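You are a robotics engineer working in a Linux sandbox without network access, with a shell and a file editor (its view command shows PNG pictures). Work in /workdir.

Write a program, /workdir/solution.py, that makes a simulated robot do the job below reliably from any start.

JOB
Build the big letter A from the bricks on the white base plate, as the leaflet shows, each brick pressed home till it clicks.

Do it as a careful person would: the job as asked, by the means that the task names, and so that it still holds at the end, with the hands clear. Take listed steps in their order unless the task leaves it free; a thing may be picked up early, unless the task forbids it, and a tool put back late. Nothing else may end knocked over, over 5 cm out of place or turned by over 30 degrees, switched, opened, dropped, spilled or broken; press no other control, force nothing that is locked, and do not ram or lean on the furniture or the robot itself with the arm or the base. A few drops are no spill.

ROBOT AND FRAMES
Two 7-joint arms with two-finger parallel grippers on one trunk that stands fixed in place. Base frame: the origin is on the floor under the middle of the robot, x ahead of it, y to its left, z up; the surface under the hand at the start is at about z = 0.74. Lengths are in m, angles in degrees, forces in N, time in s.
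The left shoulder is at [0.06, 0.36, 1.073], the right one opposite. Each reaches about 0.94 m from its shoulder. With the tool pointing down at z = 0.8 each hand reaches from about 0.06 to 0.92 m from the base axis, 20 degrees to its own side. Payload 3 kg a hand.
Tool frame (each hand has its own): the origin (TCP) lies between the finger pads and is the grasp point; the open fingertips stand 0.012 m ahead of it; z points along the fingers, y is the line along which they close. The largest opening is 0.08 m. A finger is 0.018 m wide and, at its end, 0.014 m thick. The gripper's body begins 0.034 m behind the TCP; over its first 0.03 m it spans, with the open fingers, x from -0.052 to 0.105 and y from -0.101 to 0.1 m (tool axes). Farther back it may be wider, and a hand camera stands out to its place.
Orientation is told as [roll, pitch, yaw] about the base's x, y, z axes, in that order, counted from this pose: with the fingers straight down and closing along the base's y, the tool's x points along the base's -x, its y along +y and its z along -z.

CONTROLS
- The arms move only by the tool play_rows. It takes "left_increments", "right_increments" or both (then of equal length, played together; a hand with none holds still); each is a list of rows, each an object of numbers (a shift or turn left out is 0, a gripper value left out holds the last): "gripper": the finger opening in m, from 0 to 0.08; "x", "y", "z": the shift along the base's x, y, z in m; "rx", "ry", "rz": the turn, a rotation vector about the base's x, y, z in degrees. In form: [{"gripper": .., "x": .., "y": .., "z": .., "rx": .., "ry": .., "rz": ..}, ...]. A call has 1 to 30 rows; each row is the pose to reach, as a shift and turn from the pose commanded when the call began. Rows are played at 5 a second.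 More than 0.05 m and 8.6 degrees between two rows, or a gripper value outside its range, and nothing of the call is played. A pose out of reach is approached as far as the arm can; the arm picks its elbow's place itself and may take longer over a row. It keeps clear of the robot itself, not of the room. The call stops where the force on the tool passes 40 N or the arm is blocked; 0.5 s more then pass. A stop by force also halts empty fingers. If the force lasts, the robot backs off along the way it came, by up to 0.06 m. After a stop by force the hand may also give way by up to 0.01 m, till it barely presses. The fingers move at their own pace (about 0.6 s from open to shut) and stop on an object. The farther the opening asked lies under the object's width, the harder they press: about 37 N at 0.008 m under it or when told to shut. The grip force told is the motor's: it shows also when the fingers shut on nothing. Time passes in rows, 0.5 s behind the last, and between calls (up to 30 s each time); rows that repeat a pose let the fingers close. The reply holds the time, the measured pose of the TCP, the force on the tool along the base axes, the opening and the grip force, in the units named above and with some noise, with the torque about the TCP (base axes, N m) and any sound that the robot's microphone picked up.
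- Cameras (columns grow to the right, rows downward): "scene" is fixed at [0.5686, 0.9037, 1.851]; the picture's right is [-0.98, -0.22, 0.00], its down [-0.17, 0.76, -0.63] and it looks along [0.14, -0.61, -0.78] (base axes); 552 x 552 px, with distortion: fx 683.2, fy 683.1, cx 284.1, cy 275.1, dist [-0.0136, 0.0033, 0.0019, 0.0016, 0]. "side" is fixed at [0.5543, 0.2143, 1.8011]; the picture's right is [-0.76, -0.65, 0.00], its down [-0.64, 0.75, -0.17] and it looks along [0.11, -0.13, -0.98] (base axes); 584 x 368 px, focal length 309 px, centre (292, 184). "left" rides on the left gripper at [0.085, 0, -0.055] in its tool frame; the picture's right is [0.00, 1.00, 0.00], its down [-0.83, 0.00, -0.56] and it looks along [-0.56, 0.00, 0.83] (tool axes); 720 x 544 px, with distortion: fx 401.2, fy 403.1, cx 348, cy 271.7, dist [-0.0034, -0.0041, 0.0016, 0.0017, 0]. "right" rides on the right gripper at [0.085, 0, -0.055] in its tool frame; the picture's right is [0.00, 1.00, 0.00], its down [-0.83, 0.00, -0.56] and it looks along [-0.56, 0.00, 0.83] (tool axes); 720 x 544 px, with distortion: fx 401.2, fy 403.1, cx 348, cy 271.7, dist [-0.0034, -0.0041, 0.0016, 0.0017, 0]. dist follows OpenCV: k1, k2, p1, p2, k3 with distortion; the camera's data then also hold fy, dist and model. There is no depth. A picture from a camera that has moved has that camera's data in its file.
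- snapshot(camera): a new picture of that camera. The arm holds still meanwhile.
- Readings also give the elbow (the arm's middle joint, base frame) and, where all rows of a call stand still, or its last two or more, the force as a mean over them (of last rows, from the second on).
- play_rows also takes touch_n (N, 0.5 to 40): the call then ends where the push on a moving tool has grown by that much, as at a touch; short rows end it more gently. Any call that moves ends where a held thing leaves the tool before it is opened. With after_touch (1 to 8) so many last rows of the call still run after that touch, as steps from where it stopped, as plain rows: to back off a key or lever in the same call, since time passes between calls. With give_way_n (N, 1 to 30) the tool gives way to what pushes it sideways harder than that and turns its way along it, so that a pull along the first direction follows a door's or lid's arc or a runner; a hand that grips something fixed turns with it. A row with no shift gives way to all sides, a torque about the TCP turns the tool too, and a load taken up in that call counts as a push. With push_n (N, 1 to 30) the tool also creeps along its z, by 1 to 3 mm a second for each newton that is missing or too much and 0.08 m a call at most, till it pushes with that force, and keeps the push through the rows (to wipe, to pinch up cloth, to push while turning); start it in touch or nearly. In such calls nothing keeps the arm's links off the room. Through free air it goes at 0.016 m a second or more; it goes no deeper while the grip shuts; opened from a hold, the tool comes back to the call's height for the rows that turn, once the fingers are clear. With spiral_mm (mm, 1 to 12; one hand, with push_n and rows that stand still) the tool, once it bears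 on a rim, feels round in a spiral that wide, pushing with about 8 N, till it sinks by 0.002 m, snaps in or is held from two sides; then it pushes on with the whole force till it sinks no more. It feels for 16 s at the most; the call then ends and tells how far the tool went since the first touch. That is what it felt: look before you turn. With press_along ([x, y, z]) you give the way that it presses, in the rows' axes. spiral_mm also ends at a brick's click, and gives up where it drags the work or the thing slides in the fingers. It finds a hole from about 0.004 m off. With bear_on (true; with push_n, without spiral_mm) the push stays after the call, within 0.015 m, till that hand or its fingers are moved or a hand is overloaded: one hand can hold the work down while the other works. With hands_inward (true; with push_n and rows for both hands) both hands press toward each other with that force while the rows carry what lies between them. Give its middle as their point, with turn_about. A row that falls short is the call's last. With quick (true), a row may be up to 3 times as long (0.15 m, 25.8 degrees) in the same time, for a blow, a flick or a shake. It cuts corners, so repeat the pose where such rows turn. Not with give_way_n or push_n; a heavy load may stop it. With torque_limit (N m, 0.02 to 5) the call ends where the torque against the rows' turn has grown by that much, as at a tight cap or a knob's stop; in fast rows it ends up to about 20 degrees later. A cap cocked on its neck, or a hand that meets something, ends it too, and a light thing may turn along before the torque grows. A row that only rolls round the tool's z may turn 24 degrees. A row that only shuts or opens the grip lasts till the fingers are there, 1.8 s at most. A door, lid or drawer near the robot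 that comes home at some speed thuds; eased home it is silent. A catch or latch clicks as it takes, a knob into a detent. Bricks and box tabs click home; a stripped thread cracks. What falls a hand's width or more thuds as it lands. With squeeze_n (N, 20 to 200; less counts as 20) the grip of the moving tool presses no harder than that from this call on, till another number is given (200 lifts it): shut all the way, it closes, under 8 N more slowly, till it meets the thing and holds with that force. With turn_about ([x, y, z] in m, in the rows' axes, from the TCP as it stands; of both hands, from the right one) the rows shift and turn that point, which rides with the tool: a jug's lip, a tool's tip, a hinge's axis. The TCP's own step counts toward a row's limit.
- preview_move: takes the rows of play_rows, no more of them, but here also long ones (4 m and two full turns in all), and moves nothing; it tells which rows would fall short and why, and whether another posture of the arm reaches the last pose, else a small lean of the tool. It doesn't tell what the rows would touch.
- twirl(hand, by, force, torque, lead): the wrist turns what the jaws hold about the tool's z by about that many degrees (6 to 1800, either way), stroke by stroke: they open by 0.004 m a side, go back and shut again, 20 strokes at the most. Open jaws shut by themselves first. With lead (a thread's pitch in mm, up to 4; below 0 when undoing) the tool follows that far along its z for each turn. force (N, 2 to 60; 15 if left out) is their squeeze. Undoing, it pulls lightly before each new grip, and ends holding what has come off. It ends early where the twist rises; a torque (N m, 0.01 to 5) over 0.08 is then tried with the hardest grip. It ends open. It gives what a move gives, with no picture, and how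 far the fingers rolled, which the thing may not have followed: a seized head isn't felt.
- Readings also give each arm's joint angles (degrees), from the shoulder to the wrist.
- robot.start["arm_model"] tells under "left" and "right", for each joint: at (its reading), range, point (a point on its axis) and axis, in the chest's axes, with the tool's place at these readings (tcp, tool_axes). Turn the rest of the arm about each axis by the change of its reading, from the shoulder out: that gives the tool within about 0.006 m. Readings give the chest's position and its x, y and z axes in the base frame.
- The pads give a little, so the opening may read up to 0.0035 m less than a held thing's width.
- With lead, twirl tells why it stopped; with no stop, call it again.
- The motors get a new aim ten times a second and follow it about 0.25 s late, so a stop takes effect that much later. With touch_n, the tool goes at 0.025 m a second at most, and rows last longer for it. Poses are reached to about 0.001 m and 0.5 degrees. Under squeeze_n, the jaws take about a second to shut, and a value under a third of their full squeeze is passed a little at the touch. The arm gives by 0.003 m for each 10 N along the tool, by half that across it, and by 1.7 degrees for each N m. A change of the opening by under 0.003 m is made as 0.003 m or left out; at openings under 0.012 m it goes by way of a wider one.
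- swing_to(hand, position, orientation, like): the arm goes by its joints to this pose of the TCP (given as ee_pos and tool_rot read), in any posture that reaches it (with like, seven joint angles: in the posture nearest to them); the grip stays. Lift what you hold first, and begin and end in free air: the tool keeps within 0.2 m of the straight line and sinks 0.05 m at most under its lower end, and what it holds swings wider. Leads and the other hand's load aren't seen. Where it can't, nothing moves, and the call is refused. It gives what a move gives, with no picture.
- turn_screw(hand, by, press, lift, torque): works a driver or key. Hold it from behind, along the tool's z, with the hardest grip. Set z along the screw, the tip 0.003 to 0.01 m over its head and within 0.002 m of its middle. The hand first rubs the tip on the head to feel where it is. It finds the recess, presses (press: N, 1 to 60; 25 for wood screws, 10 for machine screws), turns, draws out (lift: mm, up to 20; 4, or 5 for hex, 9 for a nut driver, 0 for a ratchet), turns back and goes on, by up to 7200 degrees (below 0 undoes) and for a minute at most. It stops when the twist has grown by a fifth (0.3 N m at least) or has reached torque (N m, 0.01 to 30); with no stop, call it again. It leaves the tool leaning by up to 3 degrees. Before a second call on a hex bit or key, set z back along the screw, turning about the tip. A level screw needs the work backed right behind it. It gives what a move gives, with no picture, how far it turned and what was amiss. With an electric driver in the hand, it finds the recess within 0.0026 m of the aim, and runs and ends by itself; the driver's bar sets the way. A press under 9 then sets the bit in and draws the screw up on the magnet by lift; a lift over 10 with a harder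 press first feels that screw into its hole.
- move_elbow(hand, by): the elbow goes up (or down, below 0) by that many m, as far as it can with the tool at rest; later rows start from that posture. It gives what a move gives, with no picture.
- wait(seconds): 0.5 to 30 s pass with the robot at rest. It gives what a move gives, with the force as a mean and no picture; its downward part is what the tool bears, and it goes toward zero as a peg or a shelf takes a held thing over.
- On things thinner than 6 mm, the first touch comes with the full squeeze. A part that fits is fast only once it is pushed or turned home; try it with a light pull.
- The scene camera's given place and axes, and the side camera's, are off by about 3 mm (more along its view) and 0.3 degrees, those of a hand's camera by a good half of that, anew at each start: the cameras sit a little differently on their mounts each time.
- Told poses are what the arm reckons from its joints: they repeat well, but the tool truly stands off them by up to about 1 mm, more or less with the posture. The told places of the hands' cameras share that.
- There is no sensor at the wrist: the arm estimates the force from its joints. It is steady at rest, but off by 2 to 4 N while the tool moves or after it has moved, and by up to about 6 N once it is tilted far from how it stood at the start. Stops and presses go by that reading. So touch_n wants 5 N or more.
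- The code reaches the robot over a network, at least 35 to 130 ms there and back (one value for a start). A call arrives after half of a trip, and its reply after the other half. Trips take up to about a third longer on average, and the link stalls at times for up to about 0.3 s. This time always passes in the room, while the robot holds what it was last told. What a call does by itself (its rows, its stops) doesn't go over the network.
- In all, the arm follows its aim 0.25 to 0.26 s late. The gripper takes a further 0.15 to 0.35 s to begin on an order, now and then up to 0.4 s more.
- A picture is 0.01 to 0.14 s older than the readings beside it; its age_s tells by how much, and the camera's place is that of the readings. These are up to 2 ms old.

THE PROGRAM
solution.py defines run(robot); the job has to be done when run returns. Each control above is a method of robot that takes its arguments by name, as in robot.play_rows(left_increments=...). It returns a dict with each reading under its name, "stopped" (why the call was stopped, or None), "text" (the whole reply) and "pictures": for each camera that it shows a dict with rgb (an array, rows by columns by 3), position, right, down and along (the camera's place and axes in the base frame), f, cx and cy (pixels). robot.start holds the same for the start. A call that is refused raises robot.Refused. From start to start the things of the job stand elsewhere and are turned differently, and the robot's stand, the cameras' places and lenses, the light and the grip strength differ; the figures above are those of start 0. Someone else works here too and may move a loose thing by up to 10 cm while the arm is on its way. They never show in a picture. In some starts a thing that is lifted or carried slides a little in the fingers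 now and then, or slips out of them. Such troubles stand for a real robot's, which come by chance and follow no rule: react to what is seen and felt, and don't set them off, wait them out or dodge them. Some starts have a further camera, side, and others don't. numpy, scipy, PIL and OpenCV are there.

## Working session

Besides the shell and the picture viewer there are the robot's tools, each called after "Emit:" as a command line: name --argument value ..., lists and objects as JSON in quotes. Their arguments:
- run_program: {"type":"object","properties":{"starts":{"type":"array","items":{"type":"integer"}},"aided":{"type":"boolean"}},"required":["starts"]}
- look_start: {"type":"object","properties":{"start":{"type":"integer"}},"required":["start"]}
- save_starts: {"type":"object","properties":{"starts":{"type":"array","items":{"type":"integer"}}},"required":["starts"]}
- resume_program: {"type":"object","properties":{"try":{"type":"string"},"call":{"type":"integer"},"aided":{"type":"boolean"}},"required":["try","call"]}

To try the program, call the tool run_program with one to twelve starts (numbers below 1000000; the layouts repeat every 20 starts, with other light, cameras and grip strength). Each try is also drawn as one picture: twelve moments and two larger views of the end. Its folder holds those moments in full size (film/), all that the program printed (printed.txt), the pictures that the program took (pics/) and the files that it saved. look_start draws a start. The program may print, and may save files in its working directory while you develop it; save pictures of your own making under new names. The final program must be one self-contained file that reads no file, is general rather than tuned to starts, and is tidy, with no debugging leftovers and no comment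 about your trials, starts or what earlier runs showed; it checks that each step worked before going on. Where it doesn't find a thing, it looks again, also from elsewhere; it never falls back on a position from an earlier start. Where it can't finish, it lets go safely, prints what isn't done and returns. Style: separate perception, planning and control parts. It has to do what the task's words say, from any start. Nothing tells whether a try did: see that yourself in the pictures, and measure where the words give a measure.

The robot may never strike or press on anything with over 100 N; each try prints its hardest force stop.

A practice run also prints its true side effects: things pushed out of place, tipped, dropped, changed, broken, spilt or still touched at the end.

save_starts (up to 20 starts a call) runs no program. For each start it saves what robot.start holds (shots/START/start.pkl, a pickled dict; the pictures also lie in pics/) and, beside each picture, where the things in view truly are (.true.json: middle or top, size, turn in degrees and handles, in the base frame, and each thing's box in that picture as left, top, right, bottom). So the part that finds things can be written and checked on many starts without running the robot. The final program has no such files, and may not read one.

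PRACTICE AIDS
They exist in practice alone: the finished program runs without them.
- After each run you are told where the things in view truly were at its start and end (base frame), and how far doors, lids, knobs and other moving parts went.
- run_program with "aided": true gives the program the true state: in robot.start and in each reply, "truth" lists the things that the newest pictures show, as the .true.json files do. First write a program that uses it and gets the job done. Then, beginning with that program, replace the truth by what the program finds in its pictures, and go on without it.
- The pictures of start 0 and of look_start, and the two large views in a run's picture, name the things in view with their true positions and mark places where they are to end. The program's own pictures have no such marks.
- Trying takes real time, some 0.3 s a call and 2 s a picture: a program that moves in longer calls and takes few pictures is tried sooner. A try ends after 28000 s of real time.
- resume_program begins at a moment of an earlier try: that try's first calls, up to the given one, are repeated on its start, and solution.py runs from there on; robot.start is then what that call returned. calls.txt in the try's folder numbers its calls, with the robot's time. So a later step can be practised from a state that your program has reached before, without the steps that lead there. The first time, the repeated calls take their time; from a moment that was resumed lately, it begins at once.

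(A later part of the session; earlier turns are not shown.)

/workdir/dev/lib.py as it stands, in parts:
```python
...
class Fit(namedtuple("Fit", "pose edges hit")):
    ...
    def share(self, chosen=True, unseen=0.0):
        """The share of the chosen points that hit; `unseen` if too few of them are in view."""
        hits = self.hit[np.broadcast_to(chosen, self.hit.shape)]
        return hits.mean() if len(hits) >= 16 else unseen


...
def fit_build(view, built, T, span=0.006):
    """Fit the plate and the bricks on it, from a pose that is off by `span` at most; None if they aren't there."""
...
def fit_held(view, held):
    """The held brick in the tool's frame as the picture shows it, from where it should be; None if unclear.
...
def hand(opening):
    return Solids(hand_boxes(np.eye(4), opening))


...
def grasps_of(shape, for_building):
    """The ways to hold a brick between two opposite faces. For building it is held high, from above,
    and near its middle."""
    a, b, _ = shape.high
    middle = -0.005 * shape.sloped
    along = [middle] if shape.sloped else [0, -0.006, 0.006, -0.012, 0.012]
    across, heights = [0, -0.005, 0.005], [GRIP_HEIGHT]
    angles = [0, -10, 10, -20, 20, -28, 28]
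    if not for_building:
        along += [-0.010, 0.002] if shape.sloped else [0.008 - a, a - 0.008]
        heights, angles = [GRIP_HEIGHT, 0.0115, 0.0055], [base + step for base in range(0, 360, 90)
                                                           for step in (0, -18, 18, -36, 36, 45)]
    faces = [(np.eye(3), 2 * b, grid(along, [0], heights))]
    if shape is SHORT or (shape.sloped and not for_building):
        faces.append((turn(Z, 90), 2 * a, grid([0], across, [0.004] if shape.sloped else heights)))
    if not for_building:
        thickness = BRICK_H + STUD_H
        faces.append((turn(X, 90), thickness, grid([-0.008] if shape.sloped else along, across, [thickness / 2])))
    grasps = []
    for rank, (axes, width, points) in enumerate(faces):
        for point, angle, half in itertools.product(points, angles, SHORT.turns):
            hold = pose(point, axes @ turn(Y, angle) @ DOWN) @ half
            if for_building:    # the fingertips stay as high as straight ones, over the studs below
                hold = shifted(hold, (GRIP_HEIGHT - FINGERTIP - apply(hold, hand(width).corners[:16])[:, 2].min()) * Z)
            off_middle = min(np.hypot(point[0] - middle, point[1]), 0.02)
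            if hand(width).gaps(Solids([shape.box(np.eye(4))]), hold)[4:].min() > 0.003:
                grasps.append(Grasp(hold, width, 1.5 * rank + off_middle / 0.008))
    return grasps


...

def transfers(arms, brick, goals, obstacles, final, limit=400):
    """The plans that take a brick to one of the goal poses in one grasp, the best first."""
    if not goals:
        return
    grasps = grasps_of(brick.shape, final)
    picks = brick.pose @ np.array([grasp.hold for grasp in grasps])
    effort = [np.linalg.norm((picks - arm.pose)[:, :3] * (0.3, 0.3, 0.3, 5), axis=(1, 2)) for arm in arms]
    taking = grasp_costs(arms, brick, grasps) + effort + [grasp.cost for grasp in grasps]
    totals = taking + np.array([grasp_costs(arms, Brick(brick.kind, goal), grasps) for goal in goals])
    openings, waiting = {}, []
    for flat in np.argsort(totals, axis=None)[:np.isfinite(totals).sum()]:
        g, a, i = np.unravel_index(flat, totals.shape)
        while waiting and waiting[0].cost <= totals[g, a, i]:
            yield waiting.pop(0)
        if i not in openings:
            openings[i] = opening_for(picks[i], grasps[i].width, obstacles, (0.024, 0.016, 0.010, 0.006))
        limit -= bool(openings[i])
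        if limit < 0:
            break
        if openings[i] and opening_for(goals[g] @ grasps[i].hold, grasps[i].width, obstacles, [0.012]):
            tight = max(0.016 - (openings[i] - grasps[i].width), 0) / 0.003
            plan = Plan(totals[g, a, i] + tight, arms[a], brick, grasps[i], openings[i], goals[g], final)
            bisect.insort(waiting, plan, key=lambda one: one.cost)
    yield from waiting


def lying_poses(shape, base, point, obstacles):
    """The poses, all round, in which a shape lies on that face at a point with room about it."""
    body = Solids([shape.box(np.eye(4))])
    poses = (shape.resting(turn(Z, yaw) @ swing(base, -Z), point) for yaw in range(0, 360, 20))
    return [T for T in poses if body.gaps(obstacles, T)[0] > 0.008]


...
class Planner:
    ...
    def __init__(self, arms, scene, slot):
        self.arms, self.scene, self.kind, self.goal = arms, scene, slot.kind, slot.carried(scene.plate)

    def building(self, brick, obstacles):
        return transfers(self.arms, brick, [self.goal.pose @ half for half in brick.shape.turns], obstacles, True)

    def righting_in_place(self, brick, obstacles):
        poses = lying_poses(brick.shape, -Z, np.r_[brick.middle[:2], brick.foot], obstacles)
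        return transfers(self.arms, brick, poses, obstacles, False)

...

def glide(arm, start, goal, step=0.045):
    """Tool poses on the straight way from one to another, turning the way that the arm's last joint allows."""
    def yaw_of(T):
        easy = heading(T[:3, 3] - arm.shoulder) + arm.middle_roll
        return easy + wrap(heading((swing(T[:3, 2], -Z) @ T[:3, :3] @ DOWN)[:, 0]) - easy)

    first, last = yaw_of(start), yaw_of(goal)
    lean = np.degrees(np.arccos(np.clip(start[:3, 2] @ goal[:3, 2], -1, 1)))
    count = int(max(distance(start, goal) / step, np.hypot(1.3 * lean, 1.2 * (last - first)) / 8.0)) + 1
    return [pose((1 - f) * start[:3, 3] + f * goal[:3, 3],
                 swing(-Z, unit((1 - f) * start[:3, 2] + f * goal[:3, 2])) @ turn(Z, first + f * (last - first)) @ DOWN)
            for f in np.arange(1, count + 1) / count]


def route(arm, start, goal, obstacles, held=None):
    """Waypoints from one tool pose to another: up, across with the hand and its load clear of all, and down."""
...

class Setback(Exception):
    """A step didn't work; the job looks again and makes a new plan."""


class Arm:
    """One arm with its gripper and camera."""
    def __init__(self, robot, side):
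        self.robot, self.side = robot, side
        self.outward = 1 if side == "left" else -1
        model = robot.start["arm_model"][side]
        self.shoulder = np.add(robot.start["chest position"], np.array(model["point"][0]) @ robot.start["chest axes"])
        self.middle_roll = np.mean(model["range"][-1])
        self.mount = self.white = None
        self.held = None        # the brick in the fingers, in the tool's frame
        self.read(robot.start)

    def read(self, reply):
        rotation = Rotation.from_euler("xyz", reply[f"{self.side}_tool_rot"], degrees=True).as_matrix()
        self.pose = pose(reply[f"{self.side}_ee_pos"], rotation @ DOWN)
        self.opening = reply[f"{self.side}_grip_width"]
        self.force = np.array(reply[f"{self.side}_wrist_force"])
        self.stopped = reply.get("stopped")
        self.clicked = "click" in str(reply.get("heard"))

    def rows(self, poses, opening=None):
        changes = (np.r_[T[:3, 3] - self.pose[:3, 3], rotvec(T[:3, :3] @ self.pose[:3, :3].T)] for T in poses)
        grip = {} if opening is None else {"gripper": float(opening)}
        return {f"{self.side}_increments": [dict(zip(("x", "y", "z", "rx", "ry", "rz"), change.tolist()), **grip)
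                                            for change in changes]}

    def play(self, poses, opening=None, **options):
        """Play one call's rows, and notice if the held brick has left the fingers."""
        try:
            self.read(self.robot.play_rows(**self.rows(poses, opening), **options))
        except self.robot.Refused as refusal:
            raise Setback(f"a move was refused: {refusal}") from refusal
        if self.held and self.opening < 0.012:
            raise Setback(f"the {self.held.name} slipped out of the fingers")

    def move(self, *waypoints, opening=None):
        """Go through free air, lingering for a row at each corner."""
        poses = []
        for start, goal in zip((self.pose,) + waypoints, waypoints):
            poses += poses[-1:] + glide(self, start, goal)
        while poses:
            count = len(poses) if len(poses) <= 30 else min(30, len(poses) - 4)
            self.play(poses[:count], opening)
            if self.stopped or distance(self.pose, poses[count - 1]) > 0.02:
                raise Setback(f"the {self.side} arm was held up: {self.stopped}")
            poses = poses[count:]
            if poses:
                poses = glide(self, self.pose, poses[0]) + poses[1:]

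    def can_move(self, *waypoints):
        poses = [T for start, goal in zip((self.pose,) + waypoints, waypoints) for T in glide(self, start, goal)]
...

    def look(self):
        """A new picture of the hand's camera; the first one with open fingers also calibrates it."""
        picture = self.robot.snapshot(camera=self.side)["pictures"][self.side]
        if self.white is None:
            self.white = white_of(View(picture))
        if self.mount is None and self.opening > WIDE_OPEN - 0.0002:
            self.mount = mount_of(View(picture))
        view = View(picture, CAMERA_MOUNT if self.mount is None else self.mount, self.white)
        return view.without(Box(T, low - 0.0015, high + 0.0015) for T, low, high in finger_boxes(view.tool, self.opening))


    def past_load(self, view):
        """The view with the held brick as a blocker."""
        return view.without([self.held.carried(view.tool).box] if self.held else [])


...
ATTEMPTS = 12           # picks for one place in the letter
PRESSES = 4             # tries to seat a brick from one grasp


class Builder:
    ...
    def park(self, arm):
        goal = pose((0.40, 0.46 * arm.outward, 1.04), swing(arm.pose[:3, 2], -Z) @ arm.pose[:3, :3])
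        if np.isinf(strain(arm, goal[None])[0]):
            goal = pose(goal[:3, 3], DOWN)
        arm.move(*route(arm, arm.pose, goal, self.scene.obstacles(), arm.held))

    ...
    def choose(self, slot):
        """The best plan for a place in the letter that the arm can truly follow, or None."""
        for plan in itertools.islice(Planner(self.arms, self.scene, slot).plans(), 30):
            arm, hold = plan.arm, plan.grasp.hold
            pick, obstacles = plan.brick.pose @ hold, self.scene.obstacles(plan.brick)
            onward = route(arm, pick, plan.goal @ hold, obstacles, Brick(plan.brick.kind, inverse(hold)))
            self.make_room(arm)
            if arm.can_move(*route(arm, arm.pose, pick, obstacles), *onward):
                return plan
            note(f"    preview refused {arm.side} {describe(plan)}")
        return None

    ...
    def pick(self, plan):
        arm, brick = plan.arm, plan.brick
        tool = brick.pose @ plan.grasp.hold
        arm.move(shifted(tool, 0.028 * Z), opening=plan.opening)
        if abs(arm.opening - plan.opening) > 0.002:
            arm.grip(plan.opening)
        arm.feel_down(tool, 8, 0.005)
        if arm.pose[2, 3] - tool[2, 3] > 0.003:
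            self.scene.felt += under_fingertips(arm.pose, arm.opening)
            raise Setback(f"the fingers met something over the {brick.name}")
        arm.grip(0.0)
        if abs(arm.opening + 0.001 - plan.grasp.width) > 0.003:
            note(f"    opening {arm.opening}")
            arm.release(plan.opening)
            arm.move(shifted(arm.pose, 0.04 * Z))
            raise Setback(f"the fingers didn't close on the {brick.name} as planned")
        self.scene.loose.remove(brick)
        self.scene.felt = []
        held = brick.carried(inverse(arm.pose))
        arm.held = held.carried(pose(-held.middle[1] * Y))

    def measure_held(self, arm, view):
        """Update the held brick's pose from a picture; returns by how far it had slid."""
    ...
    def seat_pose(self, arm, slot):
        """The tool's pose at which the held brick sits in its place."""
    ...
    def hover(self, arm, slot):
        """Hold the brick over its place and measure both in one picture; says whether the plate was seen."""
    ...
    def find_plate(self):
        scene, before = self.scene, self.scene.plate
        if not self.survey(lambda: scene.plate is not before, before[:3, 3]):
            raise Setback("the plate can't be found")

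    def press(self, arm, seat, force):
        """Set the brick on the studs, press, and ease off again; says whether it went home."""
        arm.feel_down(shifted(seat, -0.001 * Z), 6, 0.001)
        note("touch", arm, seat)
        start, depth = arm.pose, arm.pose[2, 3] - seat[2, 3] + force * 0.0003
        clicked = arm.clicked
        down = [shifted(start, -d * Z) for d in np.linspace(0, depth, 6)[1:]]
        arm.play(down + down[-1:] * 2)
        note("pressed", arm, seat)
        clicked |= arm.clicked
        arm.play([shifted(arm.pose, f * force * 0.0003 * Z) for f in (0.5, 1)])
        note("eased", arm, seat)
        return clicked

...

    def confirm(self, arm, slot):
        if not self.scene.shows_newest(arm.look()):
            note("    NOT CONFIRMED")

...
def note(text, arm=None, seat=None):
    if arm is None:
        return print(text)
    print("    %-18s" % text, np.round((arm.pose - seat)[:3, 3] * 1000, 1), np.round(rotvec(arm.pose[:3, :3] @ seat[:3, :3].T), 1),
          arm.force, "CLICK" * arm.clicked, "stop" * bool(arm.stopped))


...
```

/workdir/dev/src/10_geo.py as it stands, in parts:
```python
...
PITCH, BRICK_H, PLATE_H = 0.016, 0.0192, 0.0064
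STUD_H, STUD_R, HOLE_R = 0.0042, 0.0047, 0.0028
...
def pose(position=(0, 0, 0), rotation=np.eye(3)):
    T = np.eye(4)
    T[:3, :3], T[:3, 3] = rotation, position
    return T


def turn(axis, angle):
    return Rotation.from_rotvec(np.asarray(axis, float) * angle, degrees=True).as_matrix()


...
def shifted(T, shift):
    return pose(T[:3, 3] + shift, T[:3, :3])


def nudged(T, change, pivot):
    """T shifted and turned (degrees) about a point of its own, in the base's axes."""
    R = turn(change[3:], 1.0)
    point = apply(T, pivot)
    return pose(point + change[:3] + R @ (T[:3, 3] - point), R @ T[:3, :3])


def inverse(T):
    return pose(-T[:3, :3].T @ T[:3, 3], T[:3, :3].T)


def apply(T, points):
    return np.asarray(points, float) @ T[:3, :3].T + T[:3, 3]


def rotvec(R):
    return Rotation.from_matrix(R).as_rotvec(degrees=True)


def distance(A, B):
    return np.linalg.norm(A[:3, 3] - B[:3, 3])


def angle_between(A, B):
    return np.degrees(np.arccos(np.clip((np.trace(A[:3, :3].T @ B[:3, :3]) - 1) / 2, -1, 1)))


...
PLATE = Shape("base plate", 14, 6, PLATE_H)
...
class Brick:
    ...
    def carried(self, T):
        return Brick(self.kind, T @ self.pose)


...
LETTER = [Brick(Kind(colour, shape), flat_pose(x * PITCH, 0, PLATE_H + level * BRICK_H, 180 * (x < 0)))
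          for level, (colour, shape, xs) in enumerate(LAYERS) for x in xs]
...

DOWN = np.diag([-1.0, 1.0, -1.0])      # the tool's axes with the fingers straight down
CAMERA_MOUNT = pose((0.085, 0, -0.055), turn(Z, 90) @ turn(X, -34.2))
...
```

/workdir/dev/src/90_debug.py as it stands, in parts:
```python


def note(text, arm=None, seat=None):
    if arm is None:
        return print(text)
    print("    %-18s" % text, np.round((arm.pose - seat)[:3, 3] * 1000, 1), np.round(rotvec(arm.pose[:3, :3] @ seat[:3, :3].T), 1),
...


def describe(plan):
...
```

```bash
cd /workdir/dev
python - <<'E'
p='/workdir/dev/src/10_geo.py'; s=open(p).read()
s=s.replace('''def inverse(T):''','''def blend(A, B, share):
    """The pose that lies that share of the way from A to B."""
    return nudged(A, share * change_between(A, B), np.zeros(3))


def change_between(A, B):
    return np.r_[B[:3, 3] - A[:3, 3], rotvec(B[:3, :3] @ A[:3, :3].T)]


def inverse(T):''')
s=s.replace('''DOWN = np.diag''','''
def supports(slot):
    """The studs that enter a brick of the letter, in its own frame: one array for each thing it stands on."""
    groups = [apply(inverse(slot.pose), studs)
              for studs in [PLATE.studs] + [apply(brick.pose, brick.shape.studs) for brick in LETTER]]
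    groups = [studs[np.all((studs > slot.shape.low) & (studs < slot.shape.high), 1)] for studs in groups]
    return [studs for studs in groups if len(studs)]


DOWN = np.diag''')
open(p,'w').write(s)

p='/workdir/dev/src/40_plan.py'; s=open(p).read()
s=s.replace('''    middle = -0.005 * shape.sloped
    along = [middle] if shape.sloped else [0, -0.006, 0.006, -0.012, 0.012]
''','''    middle = -0.005 * shape.sloped
    along = [middle, -0.002] if shape.sloped else [0, -0.004, 0.004, -0.008, 0.008, -0.013, 0.013]
''')
s=s.replace('''        along += [-0.010, 0.002] if shape.sloped else [0.008 - a, a - 0.008]
''','''        along = [middle, -0.010, 0.002] if shape.sloped else [0, -0.008, 0.008, 0.008 - a, a - 0.008]
''')
s=s.replace('''            off_middle = min(np.hypot(point[0] - middle, point[1]), 0.02)
''','''            off_middle = 0 if for_building else min(np.hypot(point[0] - middle, point[1]), 0.02)
''')
s=s.replace('''def transfers(arms, brick, goals, obstacles, final, limit=400):
    """The plans that take a brick to one of the goal poses in one grasp, the best first."""
    if not goals:
        return
''','''def transfers(arms, brick, goals, obstacles, press_point=None, limit=400):
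    """The plans that take a brick to one of the goal poses in one grasp, the best first.
    A brick that is to be built in is best held over the middle of the studs that it goes on: the press point."""
    if not goals:
        return
    final = press_point is not None
''')
s=s.replace('''    openings, waiting = {}, []
''','''    if final:
        grips = np.array([apply(goal, [grasp.hold[:3, 3] for grasp in grasps]) for goal in goals])
        totals += np.linalg.norm((grips - press_point)[:, None, :, :2], axis=-1) / 0.006
    openings, waiting = {}, []
''')
s=s.replace(", obstacles, False)",", obstacles)")
s=s.replace('''        return transfers(self.arms, brick, [self.goal.pose @ half for half in brick.shape.turns], obstacles, True)''','''        goals = [self.goal.pose @ half for half in brick.shape.turns]
        return transfers(self.arms, brick, goals, obstacles, self.press_point)''')
s=s.replace('''slot.kind, slot.carried(scene.plate)
''','''slot.kind, slot.carried(scene.plate)
        self.press_point = apply(self.goal.pose, np.vstack(supports(slot)).mean(0))
''')
s=s.replace('''def glide(arm''','''def poking(rotation, point):
    """The tool's pose with that rotation at which the shut fingertips rest on a point."""
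    tips = hand(0.0).corners[:16] @ rotation.T
    return pose(point - tips[tips[:, 2] < tips[:, 2].min() + 0.002].mean(0), rotation)


def glide(arm''')
open(p,'w').write(s)

p='/workdir/dev/src/50_arm.py'; s=open(p).read()
a=s.index('        self.read(robot.start)'); b=s.index('    def look(self)')
s=s[:a]+'''        self.read(robot.start)
        self.aim = self.pose    # the commanded pose, from which rows count

    def read(self, reply):
        rotation = Rotation.from_euler("xyz", reply[f"{self.side}_tool_rot"], degrees=True).as_matrix()
        self.pose = pose(reply[f"{self.side}_ee_pos"], rotation @ DOWN)
        self.opening = reply[f"{self.side}_grip_width"]
        self.force = np.array(reply[f"{self.side}_wrist_force"])
        self.stopped = reply.get("stopped")
        self.clicked = "click" in str(reply.get("heard"))

    def rows(self, poses, opening=None):
        grip = {} if opening is None else {"gripper": float(opening)}
        return {f"{self.side}_increments": [
            dict(zip(("x", "y", "z", "rx", "ry", "rz"), change_between(self.aim, T).tolist()), **grip) for T in poses]}

    def play(self, poses, opening=None, **options):
        """Play one call's rows, and notice if the held brick has left the fingers."""
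        try:
            self.read(self.robot.play_rows(**self.rows(poses, opening), **options))
        except self.robot.Refused as refusal:
            raise Setback(f"a move was refused: {refusal}") from refusal
        self.aim = self.pose if self.stopped else poses[-1]
        if self.stopped and not options: note("    STOP " + self.stopped[:110])
        if self.held and self.opening < 0.012:
            raise Setback(f"the {self.held.name} slipped out of the fingers")

    def move(self, *waypoints, opening=None):
        """Go through free air, lingering for a row at each corner."""
        poses = []
        for start, goal in zip((self.aim,) + waypoints, waypoints):
            poses += poses[-1:] + glide(self, start, goal)
        while poses:
            count = len(poses) if len(poses) <= 30 else min(30, len(poses) - 4)
            self.play(poses[:count], opening)
            short = distance(self.pose, self.aim)
            if short > 0.0015: note(f"    short {short*1000:.1f} {angle_between(self.pose, self.aim):.1f}")
            self.aim = blend(self.aim, self.pose, 1.0 if short > 0.003 else 0.2)
            if self.stopped or short > 0.02:
                raise Setback(f"the {self.side} arm was held up: {self.stopped}")
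            poses = poses[count:]
            if poses:
                poses = glide(self, self.aim, poses[0]) + poses[1:]

    def can_move(self, *waypoints):
        poses = [T for start, goal in zip((self.aim,) + waypoints, waypoints) for T in glide(self, start, goal)]
        picked = np.unique(np.linspace(0, len(poses) - 1, 30).round().astype(int))
        return f"{self.side} hand would fall short" not in self.robot.preview_move(**self.rows([poses[i] for i in picked]))

    def rise(self, height):
        self.move(shifted(self.aim, height * Z))

    def feel_down(self, goal, force, step):
        """Go slowly to a pose, but stop at a touch."""
        self.play(glide(self, self.aim, goal, max(step, distance(self.aim, goal) / 28)), touch_n=force)

    def press(self, force, travel=0.0, seat=None):
        """Push straight down with that force, then ever harder till there is a click, and ease off again.
        Says whether it clicked."""
        depth = travel + force / STIFFNESS
        for _ in range(6):
            count = int(depth / 0.0018) + 1
            self.play([shifted(self.aim, -min(i / count, 1) * depth * Z) for i in range(1, count + 2)])
            note("pressed", self, seat)
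            if self.clicked or self.stopped or self.force[2] > HARDEST_PRESS - 2:
                break
            depth = min(6, HARDEST_PRESS - self.force[2]) / STIFFNESS
        clicked, rest = self.clicked, shifted(self.pose, 0.0002 * Z)
        self.play([blend(self.aim, rest, 0.6), rest])
        return clicked or self.clicked

    def grip(self, opening):
        self.play([self.aim], opening)

    def release(self, opening):
        self.held = None
        self.grip(opening)

'''+s[b:]
s=s.replace('''class Setback''','''STIFFNESS = 2100        # N for each metre that the tool is commanded into something
HARDEST_PRESS = 37


class Setback''')
open(p,'w').write(s)

p='/workdir/dev/src/60_job.py'; s=open(p).read()
s=s.replace("arm.move(shifted(arm.pose, 0.04 * Z))","arm.rise(0.04)")
a=s.index('    def press(self'); b=s.index('    def confirm')
s=s[:a]+'''    def set_on(self, arm, slot):
        """Lower the held brick onto its studs and press; says whether it clicked."""
        seat = self.seat_pose(arm, slot)
        spare = 0.0015 * slot.carried(self.scene.plate).pose[:3, 0] * slot.shape.sloped
        arm.move(shifted(seat, 0.028 * Z + spare), shifted(seat, 0.008 * Z + spare))
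        view = arm.look()
        if self.measure_held(arm, view) > 0.0006:
            seat = self.seat_pose(arm, slot)
        misfit("ready", self, arm, slot, view, seat)
        arm.move(shifted(seat, 0.006 * Z))
        arm.feel_down(shifted(seat, -0.003 * Z), 6, 0.001)
        note("touch", arm, seat)
        clicked = arm.clicked or arm.press(min(STUD_FORCE * len(np.vstack(supports(slot))), 28), 0.001, seat)
        note("eased", arm, seat)
        misfit("after", self, arm, slot, arm.look(), seat)
        return clicked

    def is_caught(self, arm):
        """Try an unclicked brick with a small lift: it is on its studs unless the model is seen to stay behind."""
        level, plate = arm.aim, self.scene.plate
        arm.rise(0.007)
        view = arm.look()
        arm.held = fit_held(view, arm.held) or arm.held
        fit = fit_build(arm.past_load(view), self.scene.built, plate)
        note(f"    caught? {fit and round(fit.share(), 2)} {fit and np.round((fit.pose - plate)[:3, 3] * 1000, 1)}")
        if fit and abs(fit.pose[2, 3] - plate[2, 3]) < 0.002:
            return False
        arm.feel_down(shifted(level, -0.004 * Z), 6, 0.001)
        return True

    def press_on_top(self, arm, slot):
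        """Press a brick that sits on its studs with the shut fingertips, over each support in turn."""
        place, rotation = slot.carried(self.scene.plate).pose, arm.aim[:3, :3]
        points = [apply(place, (studs[:, 0].mean() - 0.005 * slot.shape.sloped, 0, BRICK_H + STUD_H))
                  for studs in supports(slot)]
        arm.grip(0.0)
        for point in points * 3 if len(points) > 1 else points * 2:
            tool = poking(rotation, point)
            arm.move(shifted(tool, 0.02 * Z), shifted(tool, 0.007 * Z))
            arm.feel_down(shifted(tool, -0.008 * Z), 6, 0.001)
            clicked = arm.clicked or arm.press(22, 0, tool)
            arm.rise(0.02)
            if clicked:
                return True
        return False

    def build_in(self, arm, slot):
        """Press the held brick into its place and make sure that it is there."""
        for _ in range(PRESSES):
            if not self.hover(arm, slot):
                self.find_plate()
                continue
            clicked = self.set_on(arm, slot)
            if clicked or self.is_caught(arm):
                laid = arm.held.carried(arm.pose)
                arm.release(arm.opening + 0.013)
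                arm.rise(0.05)
                if clicked or self.press_on_top(arm, slot):
                    self.scene.built.append(slot)
                    return self.confirm(arm, slot)
                self.scene.loose.append(laid)
                break
        raise Setback(f"the {slot.name} didn't click home")

'''+s[b:]
s=s.replace('''PRESSES = 4             # tries to seat a brick from one grasp
''','''PRESSES = 4             # tries to seat a brick from one grasp
STUD_FORCE = 3.3        # about what it takes to press one stud home
''')
s=s.replace("route(arm, arm.pose, goal","route(arm, arm.aim, goal").replace("route(arm, arm.pose, pick","route(arm, arm.aim, pick")
open(p,'w').write(s)
E
cat >> src/90_debug.py <<'E'


def misfit(tag, builder, arm, slot, view, seat):
    """Where the picture puts the true seat relative to the aimed one, in tool axes."""
    held = fit_held(view, arm.held)
    fit = fit_build(arm.past_load(view), builder.scene.built, builder.scene.plate)
    if held is None or fit is None:
        return print(f"    {tag}: held {bool(held)} build {bool(fit)}")
    goal = slot.carried(fit.pose).pose
    now = min([goal @ half @ inverse(held.pose) for half in slot.shape.turns], key=lambda T: angle_between(T, seat))
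    base = seat if tag == "ready" else view.tool
    print(f"    {tag}: seen seat - {'aimed' if tag == 'ready' else 'tool'} (tool axes)", np.round(1000 * (now - base)[:3, 3] @ seat[:3, :3], 2),
          np.round(change_between(base, now)[3:] @ seat[:3, :3], 2), f"hits {fit.hit.sum()} {fit.share():.2f}")
E
./build.sh; python -c "
from lib import *
for s in LETTER: print(s.name,[(len(g),g.mean(0).round(3)[0]) for g in supports(s)])"
```

```text
blue 2x3 brick [(6, np.float64(-0.0))]
blue 2x3 brick [(6, np.float64(-0.0))]
orange 2x3 brick [(6, np.float64(0.0))]
orange 2x3 brick [(6, np.float64(0.0))]
red 2x3 brick [(4, np.float64(0.008))]
red 2x3 brick [(4, np.float64(0.008))]
green 2x3 brick [(6, np.float64(0.0))]
green 2x3 brick [(6, np.float64(0.0))]
yellow 2x10 brick [(6, np.float64(-0.056)), (6, np.float64(0.056))]
blue 2x3 brick [(6, np.float64(0.0))]
blue 2x3 brick [(6, np.float64(0.0))]
orange 2x3 brick [(6, np.float64(0.0))]
orange 2x3 brick [(6, np.float64(0.0))]
pink 2x6 brick [(4, np.float64(-0.032)), (4, np.float64(0.032))]
pink sloped 2x2 brick [(4, np.float64(0.0))]
pink sloped 2x2 brick [(4, np.float64(0.0))]
```

Emit:
run_program --starts '[10]'

```text
start 10: the program crashed; ended at 442 s after 402 calls; force stops 1, the hardest at 41 N; side effects: none; picture: runs/017_start10/film.png
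truly, at the start (base frame, m): white base plate middle [0.536, 0.05, 0.745], turned 156.0 degrees; blue two-by-three brick middle [0.553, -0.242, 0.757], turned 1.0 degrees; blue two-by-three brick middle [0.46, -0.179, 0.757], turned -86.0 degrees; orange two-by-three brick middle [0.524, -0.357, 0.757], turned -23.0 degrees; orange two-by-three brick middle [0.461, 0.429, 0.757], turned -98.0 degrees; red two-by-three brick middle [0.455, -0.261, 0.757], turned -94.0 degrees; red two-by-three brick middle [0.544, -0.184, 0.757], turned -87.0 degrees; green two-by-three brick middle [0.531, 0.259, 0.757], turned -89.0 degrees; green two-by-three brick middle [0.454, 0.348, 0.757], turned -90.0 degrees; yellow two-by-ten brick middle [0.624, 0.366, 0.757], turned -95.0 degrees; blue two-by-three brick middle [0.565, 0.338, 0.757], turned -136.0 degrees; blue two-by-three brick middle [0.545, 0.423, 0.757], turned -92.0 degrees; orange two-by-three brick middle [0.618, -0.352, 0.757], turned -99.0 degrees; orange two-by-three brick middle [0.451, -0.343, 0.757], turned -92.0 degrees; pink two-by-six brick middle [0.626, -0.222, 0.757], turned -96.0 degrees; pink two-by-two sloped brick middle [0.448, 0.266, 0.757], turned -89.0 degrees
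truly, at the end (base frame, m): white base plate middle [0.543, 0.054, 0.745], turned 157.0 degrees; blue two-by-three brick middle [0.58, 0.04, 0.854], turned -23.0 degrees; blue two-by-three brick middle [0.477, 0.083, 0.758], turned -23.0 degrees; orange two-by-three brick middle [0.507, 0.072, 0.874], turned 157.0 degrees; orange two-by-three brick middle [0.477, 0.083, 0.777], turned -23.0 degrees; red two-by-three brick middle [0.492, 0.077, 0.797], turned -23.0 degrees; red two-by-three brick middle [0.595, 0.033, 0.797], turned -23.0 degrees; green two-by-three brick middle [0.595, 0.033, 0.816], turned -23.0 degrees; green two-by-three brick middle [0.492, 0.077, 0.816], turned -23.0 degrees; yellow two-by-ten brick middle [0.543, 0.055, 0.835], turned -23.0 degrees; blue two-by-three brick middle [0.609, 0.026, 0.758], turned 157.0 degrees; blue two-by-three brick middle [0.507, 0.072, 0.854], turned -23.0 degrees; orange two-by-three brick middle [0.581, 0.04, 0.874], turned -23.0 degrees; orange two-by-three brick middle [0.609, 0.026, 0.777], turned -23.0 degrees; pink two-by-six brick middle [0.544, 0.056, 0.893], turned -23.0 degrees; pink two-by-two sloped brick middle [0.448, 0.266, 0.757], turned -89.0 degrees
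.88
    touch              [0.6 0.2 3.7] [ 0.1 -0.3 -0.1] [ 1.5 -0.5  0.8]  stop
    pressed            [1.2 0.7 3.2] [ 0.1 -0.4 -0.2] [-3.7 -5.4 24.4]  
    pressed            [1.5 1.2 0.3] [-0.  -0.4 -0.2] [-3.7 -5.6 24.7] CLICK 
    eased              [1.4 1.2 0.4] [-0.1 -0.3 -0.2] [1.4 0.  1.1]  
    after: seen seat - tool (tool axes) [-0.04 -0.14  0.55] [-0.01  0.54  0.08] hits 571 0.85
    newest: 0.9 0.92 0.97
    short 88.4 1.9
setback: the right arm was held up: None
    short 73.6 1.9
setback: the right arm was held up: None
    preview refused right right BUILD cost 1.3 open 0.056 hold [-2.  0. 18.] from [0.446 0.267 0.761] tilt 0 to [0.557 0.052 0.917] tilt 1
    preview refused right right BUILD cost 1.8 open 0.056 hold [-5.  0. 18.] from [0.446 0.27  0.761] tilt 0 to [0.554 0.053 0.917] tilt 1
    short 752.4 0.4
setback: the right arm was held up: None
    short 70.6 2.0
setback: the right arm was held up: None
    short 63.0 1.9
setback: the right arm was held up: None
    short 56.2 1.9
setback: the right arm was held up: None
    short 50.3 2.4
setback: the right arm was held up: None
    preview refused right right BUILD cost 1.2 open 0.056 hold [-2.  0. 18.] from [0.446 0.267 0.761] tilt 0 to [0.557 0.052 0.917] tilt 1
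    preview refused right right BUILD cost 1.7 open 0.056 hold [-5.  0. 18.] from [0.446 0.27  0.761] tilt 0 to [0.554 0.053 0.917] tilt 1
    short 755.4 0.5
setback: the right arm was held up: None
    short 71.3 2.4
setback: the right arm was held up: None
    short 63.9 2.4
setback: the right arm was held up: None
    short 58.6 2.4
setback: the right arm was held up: None
    short 53.6 2.4
setback: the right arm was held up: None
    short 756.1 0.5
Traceback (most recent call last):
  File "solution.py", line 1449, in run
    Builder(robot).build()
    ~~~~~~~~~~~~~~~~~~~~^^
  File "solution.py", line 1444, in build
    self.park(arm)
    ~~~~~~~~~^^^^^
  File "solution.py", line 1165, in park
    arm.move(*route(arm, arm.aim, goal, self.scene.obstacles(), arm.held))
    ~~~~~~~~^^^^^^^^^^^^^^^^^^^^^^^^^^^^^^^^^^^^^^^^^^^^^^^^^^^^^^^^^^^^^^
  File "solution.py", line 1090, in move
    raise Setback(f"the {self.side} arm was held up: {self.stopped}")
<run_path>.Setback: the right arm was held up: None
```

```bash
cd /workdir; grep -v "survey\|newest\|eased" runs/017_start10/printed.txt | cut -c1-150 | sed 's/seen seat - //; s/(tool axes)//; s/   */ /g' | head -100
```

```text
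 short 1.8 0.2
blue 2x3 brick: left BUILD cost 0.2 open 0.056 hold [ 0. 0. 18.] from [0.566 0.339 0.762] tilt 0 to [0.602 0.02 0.764] tilt 0
 hover 0.99 788 plate moved [-0.7 0.7 -0.2] 0.2
 ready: aimed [-0.09 0.21 0.07] [-0.13 -0.09 -0.04] hits 718 0.95
 touch [ 0.5 -0.4 3.3] [-0. -0. -0.2] [ 1.1 -1.5 0.8] stop
 pressed [ 0.8 -0.4 -0. ] [-0. -0. -0.2] [-2.5 0.9 16.6] CLICK 
 after: tool [ 0.54 0. -0.07] [ 0.06 -0.11 -0.12] hits 737 0.95
blue 2x3 brick: left BUILD cost 0.2 open 0.056 hold [ 0. 0. 18.] from [ 0.46 -0.179 0.762] tilt 0 to [0.47 0.081 0.764] tilt 0
 hover 0.95 406 plate moved [-0.1 -0.4 0.2] 0.0
 ready: aimed [ 0.37 -0.08 0.09] [ 0.08 -0.12 0. ] hits 271 0.82
 touch [ 0.3 -0.3 3.1] [-0. 0.3 0.2] [ 1.6 0.2 -0.4] stop
 pressed [ 0.8 -0.7 0. ] [-0.2 0. 0.2] [-3.1 2.7 18.2] CLICK 
 after: tool [ 0.23 0.08 -0.05] [ 0.16 -0.22 -0.04] hits 253 0.79
orange 2x3 brick: right BUILD cost 0.2 open 0.056 hold [ 0. 0. 18.] from [ 0.451 -0.342 0.762] tilt 0 to [0.602 0.02 0.783] tilt 0
 hover 0.98 790 plate moved [-0.6 0.4 0.1] 0.3
 ready: held True build False
 touch [0.8 0.1 3.6] [ 0.1 -0.1 0.1] [1.1 1.2 1.6] stop
 pressed [1.1 0.3 0.4] [ 0.2 -0.2 0.1] [-1.8 -2.2 15.9] CLICK 
 after: tool [0.22 0.01 0.13] [ 0.2 -0.15 0.01] hits 735 0.88
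orange 2x3 brick: left BUILD cost 0.2 open 0.056 hold [ 0. 0. 18.] from [0.461 0.43 0.762] tilt 0 to [0.47 0.081 0.783] tilt 0
 hover 0.95 523 plate moved [ 1.1 -0.3 -0.4] 0.3
 ready: aimed [-0.05 0.02 -0. ] [-0.21 0.26 -0.07] hits 364 0.84
 touch [-0.4 0.1 3.7] [ 0.2 -0.2 -0. ] [ 1.8 -1. -0.1] stop
 pressed [ 0.3 -0.2 0.4] [ 0. -0.2 -0. ] [-2. 1.4 17.4] CLICK 
 after: tool [0.01 0.01 0.13] [ 0.02 -0.04 -0.13] hits 345 0.84
red 2x3 brick: left BUILD cost 0.2 open 0.056 hold [-8. 0. 18.] from [ 0.545 -0.192 0.762] tilt 0 to [0.595 0.024 0.802] tilt 0
 hover 0.98 732 plate moved [ 0.1 0.6 -0.2] 0.1
 ready: aimed [-0.02 -0.03 0.07] [-0.03 -0.09 -0.08] hits 731 0.95
 touch [0.5 0.2 2.9] [-0.1 0.1 -0.2] [ 2.3 0.1 -0.6] stop
 pressed [ 0.8 -0.2 0.1] [-0.2 -0.1 -0.2] [2.6 0. 8. ] CLICK 
 after: tool [ 0.51 -0.05 -0.08] [-0.03 -0.06 -0.07] hits 686 0.93
red 2x3 brick: left BUILD cost 0.2 open 0.056 hold [ 8. 0. 18.] from [ 0.456 -0.253 0.761] tilt 0 to [0.479 0.078 0.802] tilt 0
 hover 0.97 734 plate moved [-0. -0.6 0.1] 0.1
 ready: aimed [-0.27 0.04 0.26] [-0.03 0.06 0.01] hits 556 0.89
 touch [-0.1 -0.1 3.3] [ 0.1 0.2 -0.2] [ 1.5 -0.4 -0.4] stop
 pressed [ 0.5 -0.4 0.8] [ 0. 0.1 -0.2] [-1.6 0.5 9.8] 
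 pressed [ 0.9 -0.6 -0. ] [-0.1 0.1 -0.1] [ 0.6 -1.9 10.6] CLICK 
 after: tool [0.39 0.05 0.04] [ 0.1 -0.08 -0.08] hits 538 0.88
green 2x3 brick: left BUILD cost 0.2 open 0.056 hold [ 0. 0. 18.] from [0.532 0.26 0.762] tilt 0 to [0.589 0.027 0.821] tilt 0
 hover 0.99 767 plate moved [ 0.1 0.6 -0.1] 0.1
 ready: aimed [ 0.26 -0.14 -0. ] [0. 0.02 0.04] hits 795 0.98
 touch [-0.2 -0.2 3.4] [-0.1 0.1 -0.1] [ 1.3 -0.2 0.7] stop
 pressed [ 0.9 -0.6 0. ] [-0.2 -0.2 -0.1] [-1.5 2.4 17.6] CLICK 
 after: tool [ 0.42 -0.1 -0.15] [-0.14 0.23 -0.07] hits 802 0.93
green 2x3 brick: left BUILD cost 0.2 open 0.056 hold [ 0. 0. 18.] from [0.454 0.348 0.762] tilt 0 to [0.488 0.073 0.821] tilt 0
 hover 0.89 728 plate moved [-0.3 -0.7 0.3] 0.1
 ready: aimed [-0.06 0.72 0.33] [-0.07 0.11 0.01] hits 672 0.92
 touch [ 0.4 -0.4 3.2] [0. 0.3 0.2] [ 1.3 0.1 -0.8] stop
 pressed [ 0.8 -0.5 -0. ] [-0.1 0.1 0.2] [-3.7 1.4 17. ] CLICK 
 after: tool [ 0.51 -0.07 0.02] [-0.04 -0.08 0.01] hits 602 0.77
yellow 2x10 brick: left BUILD cost 0.2 open 0.056 hold [ 0. 0. 18.] from [0.625 0.367 0.762] tilt 0 to [0.539 0.049 0.84 ] tilt 0
 hover 0.87 427 plate moved [-0.1 -0. -0.4] 0.1
 ready: held True build False
 touch [-0.1 0. 3.9] [-0.1 -0.2 0.1] [ 0.6 -0.5 1. ] stop
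 pressed [ 1.1 -0.6 3.1] [-0.4 -0.6 0.2] [-7.3 3.4 28.5] 
 pressed [ 1.4 -1.1 1.2] [-0.5 -0.7 0.3] [-5.5 2.8 29.7] 
 pressed [ 1.7 -1.1 -2. ] [-0.4 -0.6 0.3] [-4. 2. 30.2] 
 pressed [ 1.7 -1. -2.6] [-0.3 -0.6 0.3] [-6.5 3.7 34.2] CLICK 
 after: held True build False
blue 2x3 brick: right BUILD cost 0.2 open 0.056 hold [ 0. 0. 18.] from [ 0.554 -0.242 0.762] tilt 0 to [0.562 0.039 0.86 ] tilt 0
 hover 0.99 619 plate moved [13.5 -6. 0.1] 0.3
 ready: aimed [ 0.11 -0.05 0.13] [-0.05 -0.07 -0.05] hits 576 0.95
 touch [ 0.1 -0.5 3.5] [-0. 0. -0.] [ 2.1 -0.5 -1.4] stop
 pressed [ 0.7 -0.1 3. ] [ 0.2 -0.2 -0. ] [-1.8 -3.5 16.6] 
 pressed [0.8 0.3 0.1] [ 0.1 -0.1 -0. ] [-2.5 -2.7 18. ] CLICK 
 after: tool [16.57 -0. 0.12] [ 0.08 -0.1 -0.03] hits 566 0.93
blue 2x3 brick: left BUILD cost 0.2 open 0.056 hold [ 0. 0. 18.] from [0.545 0.422 0.762] tilt 0 to [0.503 0.067 0.86 ] tilt 0
 hover 0.93 826 plate moved [-0.3 -1.1 -0.8] 0.3
 ready: aimed [-0.38 -0.18 -0.11] [0.04 0.04 0.06] hits 819 0.89
 touch [0.2 0.3 3.6] [-0.1 0.1 -0.1] [ 1.4 -0.4 0.8] stop
 pressed [ 0.5 -0.2 0.3] [-0. -0.1 -0.1] [-0.8 2.6 16.1] CLICK 
 after: tool [ 0.07 -0.04 0.24] [-0.07 0.18 -0.04] hits 825 0.89
orange 2x3 brick: right BUILD cost 0.2 open 0.056 hold [ 0. 0. 18.] from [ 0.618 -0.352 0.762] tilt 0 to [0.576 0.033 0.878] tilt 0
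 hover 0.96 658 plate moved [-0.2 1.9 0.7] 0.3
 ready: aimed [-0.49 -0.09 -0.08] [ 0.01 -0.08 -0.05] hits 570 0.86
 touch [ 0. -0.2 4.5] [0.1 0. 0. ] [0.4 0.5 2.9] stop
 pressed [0.7 0.2 4. ] [-0.1 -0.3 0. ] [-2.2 -3. 21.5] 
 pressed [0.9 0.5 4. ] [ 0. -0.3 0.1] [-5.1 -5.1 26.8] 
 pressed [1.1 1.1 4.3] [ 0.1 -0.6 0.1] [-6.6 -6. 32.5] 
 pressed [1.1 1.5 3.4] [ 0.2 -0.8 0.1] [-5.5 -5.7 33.7] 
 pressed [1.3 1.4 1.7] [ 0.2 -0.8 0.1] [-6.1 -6. 33.5] 
 pressed [1.6 1.2 0.7] [ 0.2 -0.7 0.1] [-6.4 -5.9 35.2] 
 after: tool [-0.73 -0.64 4.46] [0.26 0.07 0.27] hits 552 0.85
 caught? 0.84 [ 1.1 0.3 -0.2]
 hover 0.93 655 plate moved [1. 0.5 0.2] 0.4
 ready: aimed [-0.21 -0.07 0.27] [-0.04 0.02 -0.04] hits 569 0.85
 touch [ 0.4 -0.1 3.6] [ 0. -0.1 -0.3] [ 2.3 0.8 -0.2] stop
 pressed [0.9 0.4 0.6] [ 0.2 -0.3 -0.3] [-0.7 -1.1 14.6] 
 pressed [0.9 0.4 0.3] [ 0.2 -0.3 -0.3] [-2.2 -2. 18.8] CLICK 
 after: tool [ 0.07 -0.08 0.4 ] [0.06 0.18 0.02] hits 535 0.81
orange 2x3 brick: right BUILD cost 1.7 open 0.072 hold [ 0. 0. 18.] from [ 0.523 -0.357 0.762] tilt 0 to [0.505 0.069 0.879] tilt 0
 hover 0.86 1667 plate moved [ 0. -0.3 0.1] 0.3
 ready: aimed [-0.21 0.1 0.04] [ 0.08 -0.14 0.04] hits 1714 0.88
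 touch [-0.1 -0.3 3. ] [ 0.2 0.1 -0.1] [1.8 1.3 2.3] stop
 pressed [0.7 0.7 0. ] [ 0.3 -0.1 0. ] [-1.3 -1.5 16.6] 
 pressed [ 0.7 0.9 -0.1] [ 0.1 -0.2 0. ] [-3.3 -3.1 21.7] CLICK 
 after: tool [ 0.02 -0.21 -0.14] [-0.15 -0.09 -0.03] hits 1687 0.90
pink 2x6 brick: right BUILD cost 0.3 open 0.056 hold [ 0. 0. 18.] from [ 0.625 -0.222 0.762] tilt 0 to [0.543 0.055 0.898] tilt 1
 hover 0.89 1066 plate moved [-0.3 0.7 -0.2] 0.3
 ready: aimed [-0.34 -0.14 0.41] [-0.12 0.11 0.08] hits 598 0.89
```

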